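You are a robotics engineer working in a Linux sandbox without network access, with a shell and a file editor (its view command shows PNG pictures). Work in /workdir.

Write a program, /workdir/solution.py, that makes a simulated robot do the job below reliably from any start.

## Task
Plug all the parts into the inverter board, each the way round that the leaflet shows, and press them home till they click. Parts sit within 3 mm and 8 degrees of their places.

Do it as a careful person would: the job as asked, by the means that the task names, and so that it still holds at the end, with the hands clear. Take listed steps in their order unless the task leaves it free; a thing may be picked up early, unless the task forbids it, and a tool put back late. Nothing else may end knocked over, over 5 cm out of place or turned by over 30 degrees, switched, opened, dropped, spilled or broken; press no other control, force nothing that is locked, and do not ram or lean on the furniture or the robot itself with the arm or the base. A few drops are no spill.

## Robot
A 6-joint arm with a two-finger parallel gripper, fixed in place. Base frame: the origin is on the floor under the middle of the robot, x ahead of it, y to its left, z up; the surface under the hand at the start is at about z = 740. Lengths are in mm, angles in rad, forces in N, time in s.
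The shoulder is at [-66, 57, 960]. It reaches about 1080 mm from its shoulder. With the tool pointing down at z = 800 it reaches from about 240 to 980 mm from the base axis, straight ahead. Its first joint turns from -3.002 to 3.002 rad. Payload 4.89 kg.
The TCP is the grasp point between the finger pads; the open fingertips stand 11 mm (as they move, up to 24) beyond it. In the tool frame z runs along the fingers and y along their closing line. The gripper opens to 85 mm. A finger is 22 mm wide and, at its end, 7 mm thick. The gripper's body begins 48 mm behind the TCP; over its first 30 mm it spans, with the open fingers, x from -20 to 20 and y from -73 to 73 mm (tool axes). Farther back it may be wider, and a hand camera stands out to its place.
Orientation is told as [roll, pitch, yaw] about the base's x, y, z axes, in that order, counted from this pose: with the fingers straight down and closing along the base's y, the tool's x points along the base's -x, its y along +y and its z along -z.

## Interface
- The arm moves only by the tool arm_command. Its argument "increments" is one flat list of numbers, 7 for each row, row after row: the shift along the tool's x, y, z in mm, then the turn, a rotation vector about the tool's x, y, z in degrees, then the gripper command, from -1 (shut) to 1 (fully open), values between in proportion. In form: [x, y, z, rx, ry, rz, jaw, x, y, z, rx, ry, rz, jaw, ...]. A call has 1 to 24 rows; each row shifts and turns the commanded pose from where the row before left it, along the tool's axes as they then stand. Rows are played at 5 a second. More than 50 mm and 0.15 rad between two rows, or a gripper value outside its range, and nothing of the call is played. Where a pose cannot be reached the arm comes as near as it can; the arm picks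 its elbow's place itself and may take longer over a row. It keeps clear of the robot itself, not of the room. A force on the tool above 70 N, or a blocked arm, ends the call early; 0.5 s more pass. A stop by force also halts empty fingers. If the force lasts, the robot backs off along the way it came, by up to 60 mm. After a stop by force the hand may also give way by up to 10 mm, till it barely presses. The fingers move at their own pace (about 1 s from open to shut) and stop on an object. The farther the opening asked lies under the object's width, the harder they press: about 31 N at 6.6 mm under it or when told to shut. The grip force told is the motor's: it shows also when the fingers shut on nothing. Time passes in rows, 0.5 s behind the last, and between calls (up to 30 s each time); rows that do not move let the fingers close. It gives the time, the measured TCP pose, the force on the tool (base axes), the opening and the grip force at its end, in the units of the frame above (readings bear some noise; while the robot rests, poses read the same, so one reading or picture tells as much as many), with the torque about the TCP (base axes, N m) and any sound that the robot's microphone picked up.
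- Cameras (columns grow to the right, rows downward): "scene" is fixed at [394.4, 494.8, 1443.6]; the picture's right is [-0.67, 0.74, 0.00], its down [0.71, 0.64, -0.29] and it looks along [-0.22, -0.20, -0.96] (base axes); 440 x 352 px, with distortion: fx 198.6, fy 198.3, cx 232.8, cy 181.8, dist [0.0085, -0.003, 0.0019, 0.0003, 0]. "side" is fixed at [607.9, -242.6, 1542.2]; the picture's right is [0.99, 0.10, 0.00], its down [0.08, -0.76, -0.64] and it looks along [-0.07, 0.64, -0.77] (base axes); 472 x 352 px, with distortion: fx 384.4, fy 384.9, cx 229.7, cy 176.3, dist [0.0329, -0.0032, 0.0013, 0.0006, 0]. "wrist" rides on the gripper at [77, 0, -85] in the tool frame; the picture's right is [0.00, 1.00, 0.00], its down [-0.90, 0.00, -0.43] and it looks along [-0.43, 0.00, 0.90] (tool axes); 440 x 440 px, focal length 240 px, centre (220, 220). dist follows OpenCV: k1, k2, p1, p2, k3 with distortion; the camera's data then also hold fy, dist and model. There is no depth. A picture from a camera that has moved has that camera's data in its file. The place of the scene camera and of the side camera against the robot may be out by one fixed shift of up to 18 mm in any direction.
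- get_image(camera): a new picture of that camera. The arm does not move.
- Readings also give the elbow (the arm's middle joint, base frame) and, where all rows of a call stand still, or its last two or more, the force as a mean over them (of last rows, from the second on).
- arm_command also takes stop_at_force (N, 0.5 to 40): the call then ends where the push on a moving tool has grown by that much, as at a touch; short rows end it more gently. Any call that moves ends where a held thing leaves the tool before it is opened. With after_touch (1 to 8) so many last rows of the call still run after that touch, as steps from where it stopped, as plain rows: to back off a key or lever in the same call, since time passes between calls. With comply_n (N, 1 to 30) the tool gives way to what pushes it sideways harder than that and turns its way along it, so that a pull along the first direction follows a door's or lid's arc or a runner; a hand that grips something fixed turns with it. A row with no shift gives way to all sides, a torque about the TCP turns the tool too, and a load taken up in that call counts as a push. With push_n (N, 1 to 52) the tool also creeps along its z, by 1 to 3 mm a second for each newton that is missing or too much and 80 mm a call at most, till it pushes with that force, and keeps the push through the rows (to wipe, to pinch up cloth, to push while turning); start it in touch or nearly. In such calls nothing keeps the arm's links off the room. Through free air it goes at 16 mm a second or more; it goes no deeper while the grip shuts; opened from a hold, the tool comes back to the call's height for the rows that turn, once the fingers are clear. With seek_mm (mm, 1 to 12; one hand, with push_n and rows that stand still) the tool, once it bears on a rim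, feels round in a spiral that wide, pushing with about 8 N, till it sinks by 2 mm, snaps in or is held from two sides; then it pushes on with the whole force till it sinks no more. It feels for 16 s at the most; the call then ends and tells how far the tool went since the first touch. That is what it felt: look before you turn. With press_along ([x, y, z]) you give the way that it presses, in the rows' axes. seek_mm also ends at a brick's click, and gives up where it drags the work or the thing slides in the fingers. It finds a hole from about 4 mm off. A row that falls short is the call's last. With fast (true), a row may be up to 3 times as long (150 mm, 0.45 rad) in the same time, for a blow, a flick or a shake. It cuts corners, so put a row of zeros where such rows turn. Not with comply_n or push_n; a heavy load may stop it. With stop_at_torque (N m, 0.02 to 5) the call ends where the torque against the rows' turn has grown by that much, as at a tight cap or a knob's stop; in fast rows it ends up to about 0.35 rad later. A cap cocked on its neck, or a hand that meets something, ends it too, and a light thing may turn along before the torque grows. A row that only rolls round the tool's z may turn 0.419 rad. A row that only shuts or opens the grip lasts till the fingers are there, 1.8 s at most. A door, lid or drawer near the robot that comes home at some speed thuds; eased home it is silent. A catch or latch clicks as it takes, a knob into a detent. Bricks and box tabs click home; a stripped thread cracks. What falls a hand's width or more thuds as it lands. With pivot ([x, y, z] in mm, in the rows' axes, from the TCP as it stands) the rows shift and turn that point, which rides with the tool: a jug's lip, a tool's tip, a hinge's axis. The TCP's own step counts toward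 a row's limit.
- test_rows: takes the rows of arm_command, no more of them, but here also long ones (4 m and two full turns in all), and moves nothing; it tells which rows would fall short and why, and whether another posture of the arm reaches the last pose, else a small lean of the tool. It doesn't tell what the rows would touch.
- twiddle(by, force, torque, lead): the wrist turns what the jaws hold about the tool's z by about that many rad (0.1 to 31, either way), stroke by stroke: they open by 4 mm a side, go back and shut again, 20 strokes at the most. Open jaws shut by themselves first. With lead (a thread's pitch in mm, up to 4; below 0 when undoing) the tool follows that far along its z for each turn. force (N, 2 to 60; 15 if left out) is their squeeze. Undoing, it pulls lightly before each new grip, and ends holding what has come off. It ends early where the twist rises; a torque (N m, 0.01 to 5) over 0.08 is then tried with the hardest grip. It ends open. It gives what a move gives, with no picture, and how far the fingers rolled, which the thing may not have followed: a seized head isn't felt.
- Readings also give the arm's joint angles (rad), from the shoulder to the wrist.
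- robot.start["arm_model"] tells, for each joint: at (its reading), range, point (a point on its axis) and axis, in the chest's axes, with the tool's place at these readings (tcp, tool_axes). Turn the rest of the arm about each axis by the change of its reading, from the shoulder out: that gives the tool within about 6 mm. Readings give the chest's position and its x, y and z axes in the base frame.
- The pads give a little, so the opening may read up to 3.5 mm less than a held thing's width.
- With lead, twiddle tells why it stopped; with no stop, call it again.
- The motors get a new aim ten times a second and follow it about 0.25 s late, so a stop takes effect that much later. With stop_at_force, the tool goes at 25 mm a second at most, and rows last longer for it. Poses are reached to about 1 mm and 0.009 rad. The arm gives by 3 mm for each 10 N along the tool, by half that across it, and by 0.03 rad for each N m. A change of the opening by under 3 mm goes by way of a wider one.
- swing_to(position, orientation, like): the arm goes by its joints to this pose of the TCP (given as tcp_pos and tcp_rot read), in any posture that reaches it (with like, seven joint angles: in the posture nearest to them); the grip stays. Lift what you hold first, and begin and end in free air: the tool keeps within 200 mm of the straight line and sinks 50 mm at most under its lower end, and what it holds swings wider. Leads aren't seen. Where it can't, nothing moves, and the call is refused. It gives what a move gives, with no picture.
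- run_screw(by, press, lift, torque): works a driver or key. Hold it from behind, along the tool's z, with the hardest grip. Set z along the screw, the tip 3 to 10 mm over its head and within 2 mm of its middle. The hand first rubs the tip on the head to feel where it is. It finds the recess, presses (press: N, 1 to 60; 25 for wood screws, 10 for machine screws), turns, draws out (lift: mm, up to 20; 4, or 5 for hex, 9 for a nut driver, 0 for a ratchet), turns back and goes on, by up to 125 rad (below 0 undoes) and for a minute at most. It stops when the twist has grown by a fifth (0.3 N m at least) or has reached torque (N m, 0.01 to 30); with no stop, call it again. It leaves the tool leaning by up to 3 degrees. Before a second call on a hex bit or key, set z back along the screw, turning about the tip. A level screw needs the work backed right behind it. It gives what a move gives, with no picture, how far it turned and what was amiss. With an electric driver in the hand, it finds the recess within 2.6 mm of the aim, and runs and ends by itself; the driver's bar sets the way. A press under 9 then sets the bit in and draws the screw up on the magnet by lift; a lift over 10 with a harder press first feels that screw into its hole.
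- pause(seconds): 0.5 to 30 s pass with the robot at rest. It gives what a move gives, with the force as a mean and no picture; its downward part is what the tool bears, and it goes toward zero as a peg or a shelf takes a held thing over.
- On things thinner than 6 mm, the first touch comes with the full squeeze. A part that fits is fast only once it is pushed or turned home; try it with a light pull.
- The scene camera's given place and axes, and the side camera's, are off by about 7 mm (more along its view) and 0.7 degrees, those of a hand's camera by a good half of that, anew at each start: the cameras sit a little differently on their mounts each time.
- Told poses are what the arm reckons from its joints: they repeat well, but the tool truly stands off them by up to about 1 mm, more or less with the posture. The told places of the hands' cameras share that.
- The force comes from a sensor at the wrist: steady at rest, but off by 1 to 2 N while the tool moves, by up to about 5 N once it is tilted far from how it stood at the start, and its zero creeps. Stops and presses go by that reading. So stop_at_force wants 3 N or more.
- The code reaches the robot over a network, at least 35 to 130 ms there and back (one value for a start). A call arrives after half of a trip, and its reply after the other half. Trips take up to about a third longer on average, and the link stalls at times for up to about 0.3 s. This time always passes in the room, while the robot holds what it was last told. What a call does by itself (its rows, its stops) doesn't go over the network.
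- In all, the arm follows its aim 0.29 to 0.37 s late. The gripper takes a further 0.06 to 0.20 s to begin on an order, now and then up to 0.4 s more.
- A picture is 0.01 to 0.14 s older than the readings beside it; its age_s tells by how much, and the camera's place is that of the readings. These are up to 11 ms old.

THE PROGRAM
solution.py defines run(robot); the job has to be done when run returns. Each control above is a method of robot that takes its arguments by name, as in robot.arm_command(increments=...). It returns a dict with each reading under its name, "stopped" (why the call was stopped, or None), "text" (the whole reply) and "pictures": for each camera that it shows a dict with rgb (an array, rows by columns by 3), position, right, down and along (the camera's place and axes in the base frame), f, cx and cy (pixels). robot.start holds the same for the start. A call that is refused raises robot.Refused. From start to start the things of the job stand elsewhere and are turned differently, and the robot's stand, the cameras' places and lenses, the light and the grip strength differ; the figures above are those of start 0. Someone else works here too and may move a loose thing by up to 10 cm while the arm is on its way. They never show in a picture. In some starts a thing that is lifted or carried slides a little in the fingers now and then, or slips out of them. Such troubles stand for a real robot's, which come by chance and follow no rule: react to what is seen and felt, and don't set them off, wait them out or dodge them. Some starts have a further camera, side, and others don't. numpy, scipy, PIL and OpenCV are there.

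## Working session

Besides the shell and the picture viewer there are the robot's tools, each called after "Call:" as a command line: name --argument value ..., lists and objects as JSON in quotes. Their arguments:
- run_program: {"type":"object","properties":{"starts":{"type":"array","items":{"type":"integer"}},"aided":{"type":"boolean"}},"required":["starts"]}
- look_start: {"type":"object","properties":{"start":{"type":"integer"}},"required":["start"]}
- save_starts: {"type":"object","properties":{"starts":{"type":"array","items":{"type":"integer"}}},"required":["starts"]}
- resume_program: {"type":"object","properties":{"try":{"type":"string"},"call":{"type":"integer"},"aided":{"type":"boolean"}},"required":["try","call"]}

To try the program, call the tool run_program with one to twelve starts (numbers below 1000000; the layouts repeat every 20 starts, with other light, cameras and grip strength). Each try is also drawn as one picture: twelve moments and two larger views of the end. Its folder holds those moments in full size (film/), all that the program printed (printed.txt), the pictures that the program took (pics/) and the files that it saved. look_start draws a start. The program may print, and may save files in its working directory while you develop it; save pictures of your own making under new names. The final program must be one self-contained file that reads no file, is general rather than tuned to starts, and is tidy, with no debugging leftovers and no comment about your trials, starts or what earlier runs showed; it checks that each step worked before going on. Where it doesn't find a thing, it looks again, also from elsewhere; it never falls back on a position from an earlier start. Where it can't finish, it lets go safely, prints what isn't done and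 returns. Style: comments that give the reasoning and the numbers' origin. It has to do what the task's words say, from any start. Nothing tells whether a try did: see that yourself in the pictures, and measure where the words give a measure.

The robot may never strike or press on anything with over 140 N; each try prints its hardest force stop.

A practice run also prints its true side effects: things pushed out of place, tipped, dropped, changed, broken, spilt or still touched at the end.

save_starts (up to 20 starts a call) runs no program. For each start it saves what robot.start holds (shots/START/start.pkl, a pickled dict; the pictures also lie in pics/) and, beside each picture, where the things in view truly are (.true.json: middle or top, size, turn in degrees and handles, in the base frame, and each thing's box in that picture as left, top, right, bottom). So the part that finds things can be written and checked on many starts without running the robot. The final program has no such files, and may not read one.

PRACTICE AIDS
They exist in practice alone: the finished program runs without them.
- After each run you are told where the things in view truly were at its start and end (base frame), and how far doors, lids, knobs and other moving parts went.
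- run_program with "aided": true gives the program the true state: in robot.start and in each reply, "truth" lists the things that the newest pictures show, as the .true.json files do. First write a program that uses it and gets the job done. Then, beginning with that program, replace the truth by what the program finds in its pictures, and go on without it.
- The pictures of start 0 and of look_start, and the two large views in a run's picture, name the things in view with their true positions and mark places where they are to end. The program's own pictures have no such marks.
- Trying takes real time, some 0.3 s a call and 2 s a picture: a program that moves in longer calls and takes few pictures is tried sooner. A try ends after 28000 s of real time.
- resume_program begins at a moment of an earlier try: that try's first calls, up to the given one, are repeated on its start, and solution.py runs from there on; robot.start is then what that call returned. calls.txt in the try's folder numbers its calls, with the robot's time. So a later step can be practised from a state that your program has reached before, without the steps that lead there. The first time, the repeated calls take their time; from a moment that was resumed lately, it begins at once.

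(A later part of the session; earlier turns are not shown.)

View /workdir/runs/033_start55/film.png

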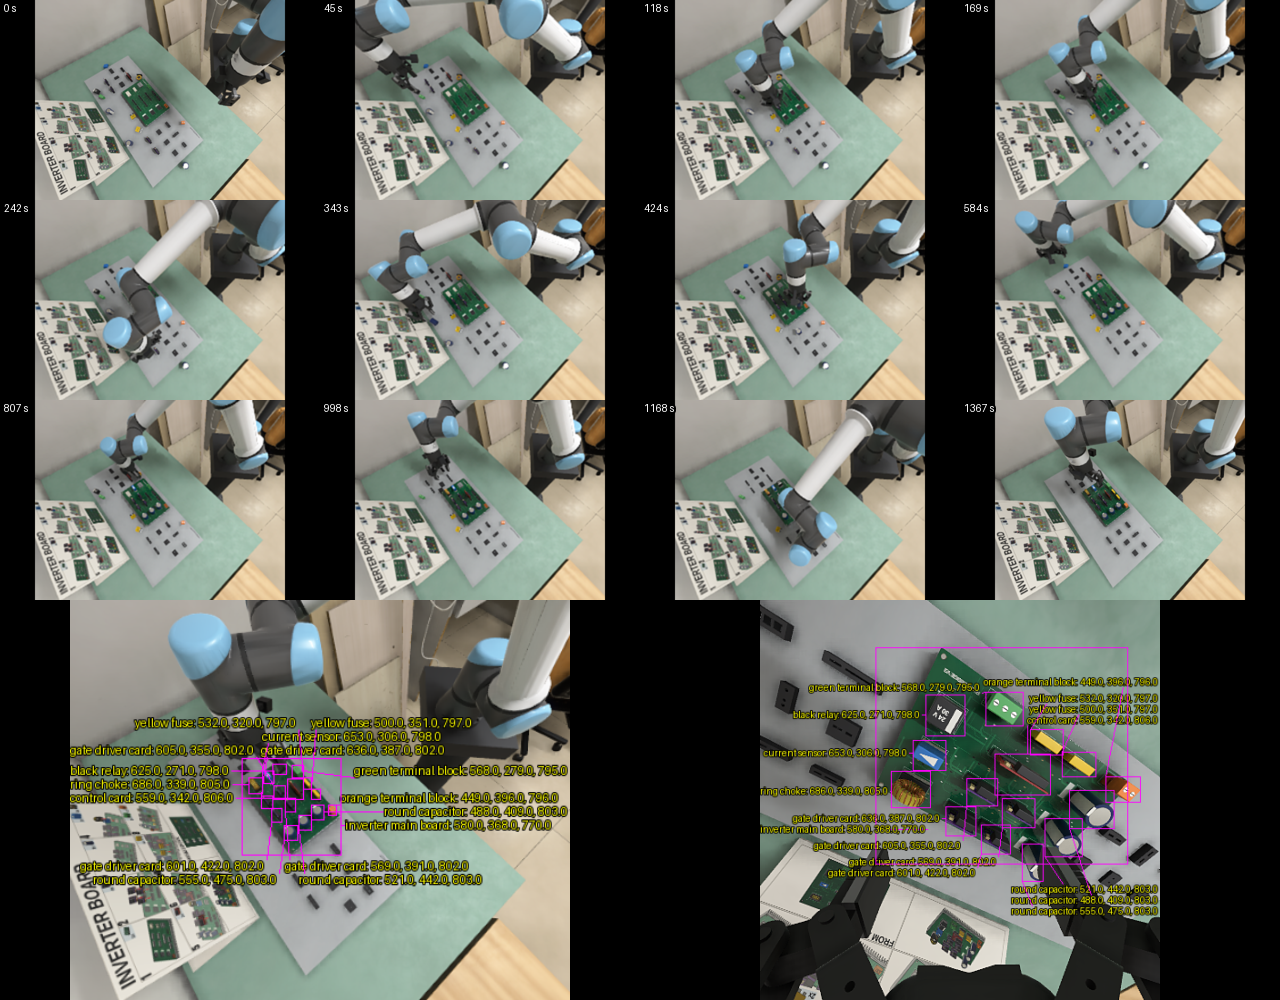

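Call:
run_program --starts '[70,71,72,73,74,76,77,78,79,95]'

```text
start 70: the program ran to its end; ended at 963 s after 492 calls; force stops 0; side effects: none; picture: runs/034_start70/film.png
truly, at the start (base frame, mm): gate driver card middle [520.0, 520.0, 771.0], turned -45.0 degrees; gate driver card middle [470.0, 569.0, 771.0], turned -45.0 degrees; gate driver card middle [802.0, 237.0, 771.0], turned -45.0 degrees; gate driver card middle [852.0, 187.0, 771.0], turned -45.0 degrees; round capacitor middle [383.0, 390.0, 771.0], turned -103.0 degrees; round capacitor middle [624.0, 525.0, 771.0], turned 91.0 degrees; round capacitor middle [555.0, 549.0, 771.0], turned 125.0 degrees; ring choke middle [898.0, 273.0, 757.0], turned 16.0 degrees; current sensor middle [716.0, 17.0, 755.0], turned 176.0 degrees; control card middle [714.0, 134.0, 774.0], turned -45.0 degrees; black relay middle [780.0, -95.0, 757.0], turned -22.0 degrees; yellow fuse middle [296.0, 582.0, 748.0], turned -78.0 degrees; yellow fuse middle [493.0, 490.0, 755.0], turned 167.0 degrees; orange terminal block middle [248.0, 499.0, 763.0], turned 32.0 degrees; green terminal block middle [714.0, 181.0, 756.0], turned -58.0 degrees
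truly, at the end (base frame, mm): gate driver card middle [636.0, 316.0, 802.0], turned -45.0 degrees; gate driver card middle [604.0, 285.0, 802.0], turned -45.0 degrees; gate driver card middle [569.0, 320.0, 802.0], turned -45.0 degrees; gate driver card middle [601.0, 352.0, 802.0], turned -45.0 degrees; round capacitor middle [521.0, 371.0, 803.0], turned -45.0 degrees; round capacitor middle [489.0, 337.0, 804.0], turned -45.0 degrees; round capacitor middle [554.0, 405.0, 804.0], turned -45.0 degrees; ring choke middle [686.0, 269.0, 805.0], turned -45.0 degrees; current sensor middle [653.0, 236.0, 798.0], turned -45.0 degrees; control card middle [560.0, 271.0, 805.0], turned -45.0 degrees; black relay middle [625.0, 201.0, 798.0], turned -45.0 degrees; yellow fuse middle [500.0, 280.0, 797.0], turned 135.0 degrees; yellow fuse middle [532.0, 249.0, 797.0], turned 135.0 degrees; orange terminal block middle [450.0, 324.0, 796.0], turned -45.0 degrees; green terminal block middle [569.0, 208.0, 795.0], turned -45.0 degrees; inverter kit board middle [622.0, 339.0, 750.0], turned -45.0 degrees
All parts are plugged in.

start 71: the program ran to its end; ended at 919 s after 474 calls; force stops 0; side effects: none; picture: runs/034_start71/film.png
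truly, at the start (base frame, mm): gate driver card middle [626.0, 555.0, 771.0], turned -45.0 degrees; gate driver card middle [576.0, 604.0, 771.0], turned -45.0 degrees; gate driver card middle [908.0, 272.0, 771.0], turned -45.0 degrees; gate driver card middle [958.0, 223.0, 771.0], turned -45.0 degrees; round capacitor middle [706.0, 537.0, 771.0], turned 139.0 degrees; round capacitor middle [672.0, 581.0, 771.0], turned -46.0 degrees; round capacitor middle [321.0, 571.0, 755.0], turned -125.0 degrees; ring choke middle [776.0, 139.0, 757.0], turned -33.0 degrees; current sensor middle [818.0, 394.0, 755.0], turned -38.0 degrees; control card middle [820.0, 169.0, 774.0], turned -45.0 degrees; black relay middle [745.0, 466.0, 765.0], turned -107.0 degrees; yellow fuse middle [487.0, 392.0, 752.0], turned -56.0 degrees; yellow fuse middle [432.0, 498.0, 752.0], turned 109.0 degrees; orange terminal block middle [459.0, 678.0, 755.0], turned 7.0 degrees; green terminal block middle [881.0, 71.0, 763.0], turned -28.0 degrees
truly, at the end (base frame, mm): gate driver card middle [742.0, 352.0, 802.0], turned -45.0 degrees; gate driver card middle [711.0, 319.0, 802.0], turned -45.0 degrees; gate driver card middle [675.0, 355.0, 802.0], turned -45.0 degrees; gate driver card middle [707.0, 387.0, 802.0], turned -45.0 degrees; round capacitor middle [661.0, 439.0, 804.0], turned -45.0 degrees; round capacitor middle [627.0, 406.0, 803.0], turned -45.0 degrees; round capacitor middle [594.0, 373.0, 804.0], turned -45.0 degrees; ring choke middle [792.0, 304.0, 805.0], turned 135.0 degrees; current sensor middle [759.0, 271.0, 798.0], turned -45.0 degrees; control card middle [666.0, 306.0, 805.0], turned -45.0 degrees; black relay middle [732.0, 236.0, 798.0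], turned -45.0 degrees; yellow fuse middle [606.0, 316.0, 798.0], turned 135.0 degrees; yellow fuse middle [638.0, 284.0, 797.0], turned 135.0 degrees; orange terminal block middle [556.0, 360.0, 796.0], turned -45.0 degrees; green terminal block middle [675.0, 243.0, 796.0], turned -45.0 degrees; inverter main board middle [686.0, 332.0, 770.0], turned -45.0 degrees
All parts are plugged in.

start 72: the program ran to its end; ended at 1164 s after 590 calls; force stops 0; side effects: none; picture: runs/034_start72/film.png
truly, at the start (base frame, mm): gate driver card middle [555.0, 626.0, 771.0], turned -45.0 degrees; gate driver card middle [505.0, 675.0, 771.0], turned -45.0 degrees; gate driver card middle [838.0, 343.0, 771.0], turned -45.0 degrees; gate driver card middle [887.0, 293.0, 771.0], turned -45.0 degrees; round capacitor middle [394.0, 472.0, 771.0], turned 132.0 degrees; round capacitor middle [729.0, 475.0, 771.0], turned -39.0 degrees; round capacitor middle [392.0, 776.0, 755.0], turned 49.0 degrees; ring choke middle [943.0, 149.0, 753.0], turned 62.0 degrees; current sensor middle [824.0, 393.0, 755.0], turned -109.0 degrees; control card middle [749.0, 240.0, 774.0], turned -45.0 degrees; black relay middle [463.0, 343.0, 754.0], turned 41.0 degrees; yellow fuse middle [586.0, 665.0, 752.0], turned -138.0 degrees; yellow fuse middle [559.0, 690.0, 752.0], turned -144.0 degrees; orange terminal block middle [390.0, 537.0, 763.0], turned 42.0 degrees; green terminal block middle [697.0, 211.0, 763.0], turned 140.0 degrees; inverter main board middle [615.0, 403.0, 770.0], turned -45.0 degrees
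truly, at the end (base frame, mm): gate driver card middle [672.0, 422.0, 802.0], turned -45.0 degrees; gate driver card middle [640.0, 391.0, 802.0], turned -45.0 degrees; gate driver card middle [604.0, 426.0, 802.0], turned -45.0 degrees; gate driver card middle [636.0, 458.0, 802.0], turned -45.0 degrees; round capacitor middle [590.0, 510.0, 803.0], turned -45.0 degrees; round capacitor middle [556.0, 478.0, 803.0], turned -45.0 degrees; round capacitor middle [524.0, 444.0, 803.0], turned -45.0 degrees; ring choke middle [722.0, 375.0, 805.0], turned 135.0 degrees; current sensor middle [688.0, 342.0, 798.0], turned -45.0 degrees; control card middle [595.0, 377.0, 805.0], turned -45.0 degrees; black relay middle [661.0, 307.0, 798.0], turned -45.0 degrees; yellow fuse middle [536.0, 387.0, 798.0], turned 135.0 degrees; yellow fuse middle [567.0, 355.0, 797.0], turned 135.0 degrees; orange terminal block middle [485.0, 431.0, 796.0], turned -45.0 degrees; green terminal block middle [604.0, 314.0, 796.0], turned -45.0 degrees; inverter kit board middle [658.0, 446.0, 750.0], turned -45.0 degrees
ring choke: the ring choke has moved; looking again.
ring choke: the ring choke is not where it was; looking again.
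All parts are plugged in.

start 73: the program ran to its end; ended at 1098 s after 554 calls; force stops 0; side effects: none; picture: runs/034_start73/film.png
truly, at the start (base frame, mm): gate driver card middle [520.0, 520.0, 771.0], turned -45.0 degrees; gate driver card middle [470.0, 569.0, 771.0], turned -45.0 degrees; gate driver card middle [802.0, 237.0, 771.0], turned -45.0 degrees; gate driver card middle [852.0, 187.0, 771.0], turned -45.0 degrees; round capacitor middle [649.0, 453.0, 771.0], turned 31.0 degrees; round capacitor middle [726.0, 436.0, 771.0], turned -77.0 degrees; round capacitor middle [288.0, 436.0, 771.0], turned -146.0 degrees; ring choke middle [857.0, 324.0, 757.0], turned 155.0 degrees; current sensor middle [696.0, 93.0, 755.0], turned 171.0 degrees; control card middle [714.0, 134.0, 774.0], turned -45.0 degrees; black relay middle [661.0, 518.0, 765.0], turned -61.0 degrees; yellow fuse middle [590.0, 482.0, 752.0], turned 178.0 degrees; yellow fuse middle [266.0, 598.0, 744.0], turned 105.0 degrees; orange terminal block middle [406.0, 416.0, 763.0], turned -105.0 degrees; green terminal block middle [759.0, 302.0, 763.0], turned 164.0 degrees
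truly, at the end (base frame, mm): gate driver card middle [636.0, 317.0, 802.0], turned -45.0 degrees; gate driver card middle [605.0, 285.0, 802.0], turned -45.0 degrees; gate driver card middle [569.0, 320.0, 802.0], turned -45.0 degrees; gate driver card middle [601.0, 351.0, 802.0], turned -45.0 degrees; round capacitor middle [488.0, 338.0, 803.0], turned -45.0 degrees; round capacitor middle [522.0, 371.0, 804.0], turned -45.0 degrees; round capacitor middle [555.0, 404.0, 803.0], turned -45.0 degrees; ring choke middle [686.0, 269.0, 805.0], turned -45.0 degrees; current sensor middle [653.0, 235.0, 798.0], turned -45.0 degrees; control card middle [560.0, 271.0, 805.0], turned -45.0 degrees; black relay middle [625.0, 201.0, 798.0], turned -45.0 degrees; yellow fuse middle [532.0, 249.0, 797.0], turned 135.0 degrees; yellow fuse middle [500.0, 281.0, 797.0], turned 135.0 degrees; orange terminal block middle [450.0, 326.0, 795.0], turned -45.0 degrees; green terminal block middle [569.0, 208.0, 795.0], turned -45.0 degrees; inverter main board middle [580.0, 297.0, 770.0], turned -45.0 degrees
All parts are plugged in.

start 74: the program ran to its end; ended at 981 s after 490 calls; force stops 0; side effects: none; picture: runs/034_start74/film.png
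truly, at the start (base frame, mm): gate driver card middle [685.0, 0.0, 771.0], turned -90.0 degrees; gate driver card middle [685.0, 70.0, 771.0], turned -90.0 degrees; gate driver card middle [685.0, -400.0, 771.0], turned -90.0 degrees; gate driver card middle [685.0, -470.0, 771.0], turned -90.0 degrees; round capacitor middle [679.0, 247.0, 763.0], turned 9.0 degrees; round capacitor middle [507.0, 124.0, 771.0], turned -75.0 degrees; round capacitor middle [727.0, 2.0, 771.0], turned -103.0 degrees; ring choke middle [472.0, -542.0, 757.0], turned -8.0 degrees; current sensor middle [604.0, -627.0, 747.0], turned 115.0 degrees; control card middle [549.0, -410.0, 774.0], turned -90.0 degrees; black relay middle [492.0, -363.0, 765.0], turned -178.0 degrees; yellow fuse middle [700.0, -59.0, 752.0], turned -115.0 degrees; yellow fuse middle [510.0, 208.0, 747.0], turned 54.0 degrees; orange terminal block middle [465.0, 41.0, 763.0], turned -18.0 degrees; green terminal block middle [484.0, -440.0, 763.0], turned 92.0 degrees; inverter main board middle [570.0, -200.0, 770.0], turned -90.0 degrees
truly, at the end (base frame, mm): gate driver card middle [623.0, -227.0, 802.0], turned -90.0 degrees; gate driver card middle [578.0, -227.0, 802.0], turned -90.0 degrees; gate driver card middle [578.0, -176.0, 802.0], turned -90.0 degrees; gate driver card middle [623.0, -177.0, 803.0], turned -90.0 degrees; round capacitor middle [581.0, -107.0, 803.0], turned -90.0 degrees; round capacitor middle [628.0, -107.0, 803.0], turned -90.0 degrees; round capacitor middle [534.0, -106.0, 804.0], turned -90.0 degrees; ring choke middle [625.0, -295.0, 805.0], turned 90.0 degrees; current sensor middle [578.0, -296.0, 798.0], turned -90.0 degrees; control card middle [537.0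, -205.0, 805.0], turned -90.0 degrees; black relay middle [534.0, -300.0, 799.0], turned -90.0 degrees; yellow fuse middle [502.0, -201.0, 797.0], turned 90.0 degrees; yellow fuse middle [502.0, -156.0, 797.0], turned 90.0 degrees; orange terminal block middle [498.0, -88.0, 795.0], turned -90.0 degrees; green terminal block middle [499.0, -256.0, 796.0], turned -90.0 degrees; inverter main board middle [570.0, -200.0, 770.0], turned -90.0 degrees
All parts are plugged in.

start 76: the program ran to its end; ended at 873 s after 449 calls; force stops 0; side effects: none; picture: runs/034_start76/film.png
truly, at the start (base frame, mm): gate driver card middle [100.0, 685.0, 771.0], turned 0.0 degrees; gate driver card middle [30.0, 685.0, 771.0], turned 0.0 degrees; gate driver card middle [500.0, 685.0, 771.0], turned 0.0 degrees; gate driver card middle [570.0, 685.0, 771.0], turned 0.0 degrees; round capacitor middle [64.0, 417.0, 755.0], turned 18.0 degrees; round capacitor middle [-150.0, 660.0, 763.0], turned -69.0 degrees; round capacitor middle [58.0, 776.0, 771.0], turned -88.0 degrees; ring choke middle [499.0, 740.0, 757.0], turned -10.0 degrees; current sensor middle [683.0, 528.0, 755.0], turned 28.0 degrees; control card middle [510.0, 550.0, 774.0], turned 0.0 degrees; black relay middle [224.0, 735.0, 765.0], turned -115.0 degrees; yellow fuse middle [3.0, 762.0, 752.0], turned 174.0 degrees; yellow fuse middle [127.0, 761.0, 752.0], turned -56.0 degrees; orange terminal block middle [-146.0, 570.0, 755.0], turned -2.0 degrees; green terminal block middle [336.0, 705.0, 763.0], turned -116.0 degrees; inverter main board middle [300.0, 570.0, 770.0], turned 0.0 degrees
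truly, at the end (base frame, mm): gate driver card middle [326.0, 623.0, 802.0], turned 0.0 degrees; gate driver card middle [326.0, 578.0, 802.0], turned 0.0 degrees; gate driver card middle [276.0, 578.0, 802.0], turned 0.0 degrees; gate driver card middle [277.0, 623.0, 803.0], turned 0.0 degrees; round capacitor middle [207.0, 534.0, 804.0], turned 0.0 degrees; round capacitor middle [207.0, 581.0, 804.0], turned 0.0 degrees; round capacitor middle [205.0, 628.0, 804.0], turned 0.0 degrees; ring choke middle [395.0, 625.0, 805.0], turned 0.0 degrees; current sensor middle [395.0, 578.0, 799.0], turned 0.0 degrees; control card middle [304.0, 537.0, 805.0], turned 0.0 degrees; black relay middle [401.0, 534.0, 799.0], turned 0.0 degrees; yellow fuse middle [300.0, 502.0, 797.0], turned 180.0 degrees; yellow fuse middle [255.0, 502.0, 798.0], turned 180.0 degrees; orange terminal block middle [188.0, 498.0, 796.0], turned 0.0 degrees; green terminal block middle [355.0, 499.0, 796.0], turned 0.0 degrees; inverter kit board middle [300.0, 630.0, 750.0], turned 0.0 degrees
All parts are plugged in.

start 77: the program ran to its end; ended at 1055 s after 535 calls; force stops 0; side effects: none; picture: runs/034_start77/film.png
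truly, at the start (base frame, mm): gate driver card middle [100.0, 635.0, 771.0], turned 0.0 degrees; gate driver card middle [30.0, 635.0, 771.0], turned 0.0 degrees; gate driver card middle [500.0, 635.0, 771.0], turned 0.0 degrees; gate driver card middle [570.0, 635.0, 771.0], turned 0.0 degrees; round capacitor middle [424.0, 655.0, 771.0], turned 169.0 degrees; round capacitor middle [-51.0, 460.0, 771.0], turned 2.0 degrees; round capacitor middle [-43.0, 362.0, 755.0], turned 8.0 degrees; ring choke middle [578.0, 415.0, 757.0], turned -42.0 degrees; current sensor middle [578.0, 463.0, 755.0], turned 31.0 degrees; control card middle [510.0, 500.0, 774.0], turned 0.0 degrees; black relay middle [748.0, 438.0, 757.0], turned 63.0 degrees; yellow fuse middle [267.0, 676.0, 752.0], turned 14.0 degrees; yellow fuse middle [172.0, 634.0, 752.0], turned 159.0 degrees; orange terminal block middle [12.0, 449.0, 763.0], turned 151.0 degrees; green terminal block middle [559.0, 681.0, 763.0], turned -19.0 degrees; inverter main board middle [300.0, 520.0, 770.0], turned 0.0 degrees
truly, at the end (base frame, mm): gate driver card middle [326.0, 573.0, 802.0], turned 0.0 degrees; gate driver card middle [326.0, 528.0, 802.0], turned 0.0 degrees; gate driver card middle [276.0, 528.0, 802.0], turned 0.0 degrees; gate driver card middle [276.0, 573.0, 802.0], turned 0.0 degrees; round capacitor middle [206.0, 531.0, 804.0], turned 0.0 degrees; round capacitor middle [206.0, 578.0, 804.0], turned 0.0 degrees; round capacitor middle [206.0, 484.0, 803.0], turned 0.0 degrees; ring choke middle [395.0, 575.0, 805.0], turned 0.0 degrees; current sensor middle [395.0, 528.0, 799.0], turned 0.0 degrees; control card middle [304.0, 487.0, 805.0], turned 0.0 degrees; black relay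 middle [401.0, 484.0, 798.0], turned 0.0 degrees; yellow fuse middle [300.0, 452.0, 798.0], turned -180.0 degrees; yellow fuse middle [255.0, 452.0, 797.0], turned -180.0 degrees; orange terminal block middle [188.0, 447.0, 796.0], turned 0.0 degrees; green terminal block middle [355.0, 449.0, 796.0], turned 0.0 degrees; inverter kit board middle [300.0, 580.0, 750.0], turned 0.0 degrees
relay: the relay is not where it was; looking again.
All parts are plugged in.

start 78: the program ran to its end; ended at 1028 s after 509 calls; force stops 0; side effects: none; picture: runs/034_start78/film.png
truly, at the start (base frame, mm): gate driver card middle [685.0, -50.0, 771.0], turned -90.0 degrees; gate driver card middle [685.0, 20.0, 771.0], turned -90.0 degrees; gate driver card middle [685.0, -450.0, 771.0], turned -90.0 degrees; gate driver card middle [685.0, -520.0, 771.0], turned -90.0 degrees; round capacitor middle [518.0, 174.0, 755.0], turned -11.0 degrees; round capacitor middle [514.0, 74.0, 771.0], turned -3.0 degrees; round capacitor middle [785.0, -96.0, 771.0], turned -3.0 degrees; ring choke middle [781.0, -390.0, 757.0], turned 47.0 degrees; current sensor middle [566.0, -672.0, 747.0], turned 92.0 degrees; control card middle [550.0, -460.0, 774.0], turned -90.0 degrees; black relay middle [772.0, -537.0, 765.0], turned 80.0 degrees; yellow fuse middle [730.0, -65.0, 752.0], turned -165.0 degrees; yellow fuse middle [470.0, 58.0, 752.0], turned 107.0 degrees; orange terminal block middle [603.0, 191.0, 755.0], turned 127.0 degrees; green terminal block middle [506.0, -566.0, 763.0], turned 135.0 degrees; inverter main board middle [570.0, -250.0, 770.0], turned -90.0 degrees
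truly, at the end (base frame, mm): gate driver card middle [623.0, -276.0, 802.0], turned -90.0 degrees; gate driver card middle [578.0, -276.0, 802.0], turned -90.0 degrees; gate driver card middle [578.0, -226.0, 802.0], turned -90.0 degrees; gate driver card middle [623.0, -227.0, 802.0], turned -90.0 degrees; round capacitor middle [581.0, -156.0, 803.0], turned -90.0 degrees; round capacitor middle [628.0, -156.0, 804.0], turned -90.0 degrees; round capacitor middle [534.0, -157.0, 803.0], turned -90.0 degrees; ring choke middle [625.0, -346.0, 805.0], turned -90.0 degrees; current sensor middle [578.0, -345.0, 798.0], turned -90.0 degrees; control card middle [537.0, -255.0, 805.0], turned -90.0 degrees; black relay middle [534.0, -350.0, 799.0], turned -90.0 degrees; yellow fuse middle [502.0, -250.0, 797.0], turned 90.0 degrees; yellow fuse middle [502.0, -205.0, 797.0], turned 90.0 degrees; orange terminal block middle [497.0, -138.0, 796.0], turned -90.0 degrees; green terminal block middle [499.0, -305.0, 796.0], turned -90.0 degrees; inverter main board middle [570.0, -250.0, 770.0], turned -90.0 degrees
All parts are plugged in.

start 79: the program ran to its end; ended at 1488 s after 738 calls; force stops 0; side effects: none; picture: runs/034_start79/film.png
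truly, at the start (base frame, mm): gate driver card middle [520.0, 520.0, 771.0], turned -45.0 degrees; gate driver card middle [470.0, 569.0, 771.0], turned -45.0 degrees; gate driver card middle [802.0, 237.0, 771.0], turned -45.0 degrees; gate driver card middle [852.0, 187.0, 771.0], turned -45.0 degrees; round capacitor middle [559.0, 581.0, 771.0], turned -124.0 degrees; round capacitor middle [746.0, 433.0, 771.0], turned 24.0 degrees; round capacitor middle [580.0, 526.0, 771.0], turned -129.0 degrees; ring choke middle [833.0, 11.0, 757.0], turned 57.0 degrees; current sensor middle [738.0, 363.0, 755.0], turned -4.0 degrees; control card middle [714.0, 134.0, 774.0], turned -45.0 degrees; black relay middle [1016.0, 108.0, 757.0], turned -109.0 degrees; yellow fuse middle [648.0, 527.0, 752.0], turned 92.0 degrees; yellow fuse middle [321.0, 617.0, 747.0], turned 3.0 degrees; orange terminal block middle [360.0, 381.0, 763.0], turned -19.0 degrees; green terminal block middle [784.0, 289.0, 763.0], turned 145.0 degrees; inverter main board middle [580.0, 297.0, 770.0], turned -45.0 degrees
truly, at the end (base frame, mm): gate driver card middle [637.0, 316.0, 802.0], turned -45.0 degrees; gate driver card middle [605.0, 284.0, 803.0], turned -45.0 degrees; gate driver card middle [569.0, 320.0, 802.0], turned -45.0 degrees; gate driver card middle [601.0, 352.0, 802.0], turned -45.0 degrees; round capacitor middle [522.0, 371.0, 803.0], turned -45.0 degrees; round capacitor middle [489.0, 338.0, 803.0], turned -45.0 degrees; round capacitor middle [555.0, 404.0, 803.0], turned -45.0 degrees; ring choke middle [686.0, 269.0, 805.0], turned -45.0 degrees; current sensor middle [653.0, 235.0, 798.0], turned -45.0 degrees; control card middle [560.0, 271.0,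 805.0], turned -45.0 degrees; black relay middle [626.0, 201.0, 798.0], turned -45.0 degrees; yellow fuse middle [532.0, 249.0, 797.0], turned 135.0 degrees; yellow fuse middle [500.0, 281.0, 797.0], turned 135.0 degrees; orange terminal block middle [450.0, 325.0, 795.0], turned -45.0 degrees; green terminal block middle [569.0, 208.0, 795.0], turned -45.0 degrees; inverter main board middle [580.0, 297.0, 770.0], turned -45.0 degrees
relay: the fingers shut at 18 mm, not on the relay; looking again.
relay: the fingers shut at 21 mm, not on the relay; looking again.
relay: the fingers can't get at the relay; looking again.
relay: the fingers shut at 21 mm, not on the relay; looking again.
relay: the fingers shut at 18 mm, not on the relay; looking again.
relay: the fingers can't get at the relay; looking again.
relay: the arm was stopped (stopped in row 17: the held thing left the tool; the commanded pose is now the measured one); looking again.
All parts are plugged in.

start 95: the program ran to its end; ended at 1132 s after 572 calls; force stops 0; side effects: none; picture: runs/034_start95/film.png
truly, at the start (base frame, mm): gate driver card middle [520.0, 590.0, 771.0], turned -45.0 degrees; gate driver card middle [470.0, 640.0, 771.0], turned -45.0 degrees; gate driver card middle [802.0, 307.0, 771.0], turned -45.0 degrees; gate driver card middle [852.0, 258.0, 771.0], turned -45.0 degrees; round capacitor middle [772.0, 458.0, 771.0], turned 163.0 degrees; round capacitor middle [620.0, 620.0, 771.0], turned 94.0 degrees; round capacitor middle [320.0, 695.0, 763.0], turned 44.0 degrees; ring choke middle [652.0, 196.0, 757.0], turned -179.0 degrees; current sensor middle [903.0, 125.0, 753.0], turned 97.0 degrees; control card middle [714.0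, 205.0, 774.0], turned -45.0 degrees; black relay middle [895.0, 335.0, 765.0], turned 166.0 degrees; yellow fuse middle [641.0, 466.0, 752.0], turned -137.0 degrees; yellow fuse middle [591.0, 542.0, 752.0], turned 79.0 degrees; orange terminal block middle [343.0, 481.0, 763.0], turned 8.0 degrees; green terminal block middle [852.0, 368.0, 763.0], turned -23.0 degrees; inverter main board middle [580.0, 368.0, 770.0], turned -45.0 degrees
truly, at the end (base frame, mm): gate driver card middle [636.0, 387.0, 802.0], turned -45.0 degrees; gate driver card middle [604.0, 355.0, 802.0], turned -45.0 degrees; gate driver card middle [569.0, 390.0, 802.0], turned -45.0 degrees; gate driver card middle [601.0, 422.0, 802.0], turned -45.0 degrees; round capacitor middle [488.0, 409.0, 803.0], turned -45.0 degrees; round capacitor middle [521.0, 442.0, 804.0], turned -45.0 degrees; round capacitor middle [555.0, 475.0, 803.0], turned -45.0 degrees; ring choke middle [687.0, 339.0, 806.0], turned -45.0 degrees; current sensor middle [653.0, 306.0, 798.0], turned -45.0 degrees; control card middle [560.0, 342.0, 805.0], turned -45.0 degrees; black relay middle [626.0, 271.0, 799.0], turned -45.0 degrees; yellow fuse middle [500.0, 351.0, 797.0], turned 135.0 degrees; yellow fuse middle [532.0, 319.0, 797.0], turned 135.0 degrees; orange terminal block middle [450.0, 396.0, 795.0], turned -45.0 degrees; green terminal block middle [569.0, 278.0, 795.0], turned -45.0 degrees; inverter main board middle [580.0, 368.0, 770.0], turned -45.0 degrees
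ring choke: the arm was stopped (stopped in row 8: the held thing left the tool; the commanded pose is now the measured one); looking again.
All parts are plugged in.
```

```bash
cd /workdir && cmp solution.py solution_v5_12of12.py && echo identical && python3 -c "import ast;ast.parse(open('solution.py').read());print('parses')" && wc -l solution.py && grep -nE "open\(|pickle|truth|imwrite|np\.save|np\.load" solution.py
```

```text
identical
parses
2607 solution.py
```

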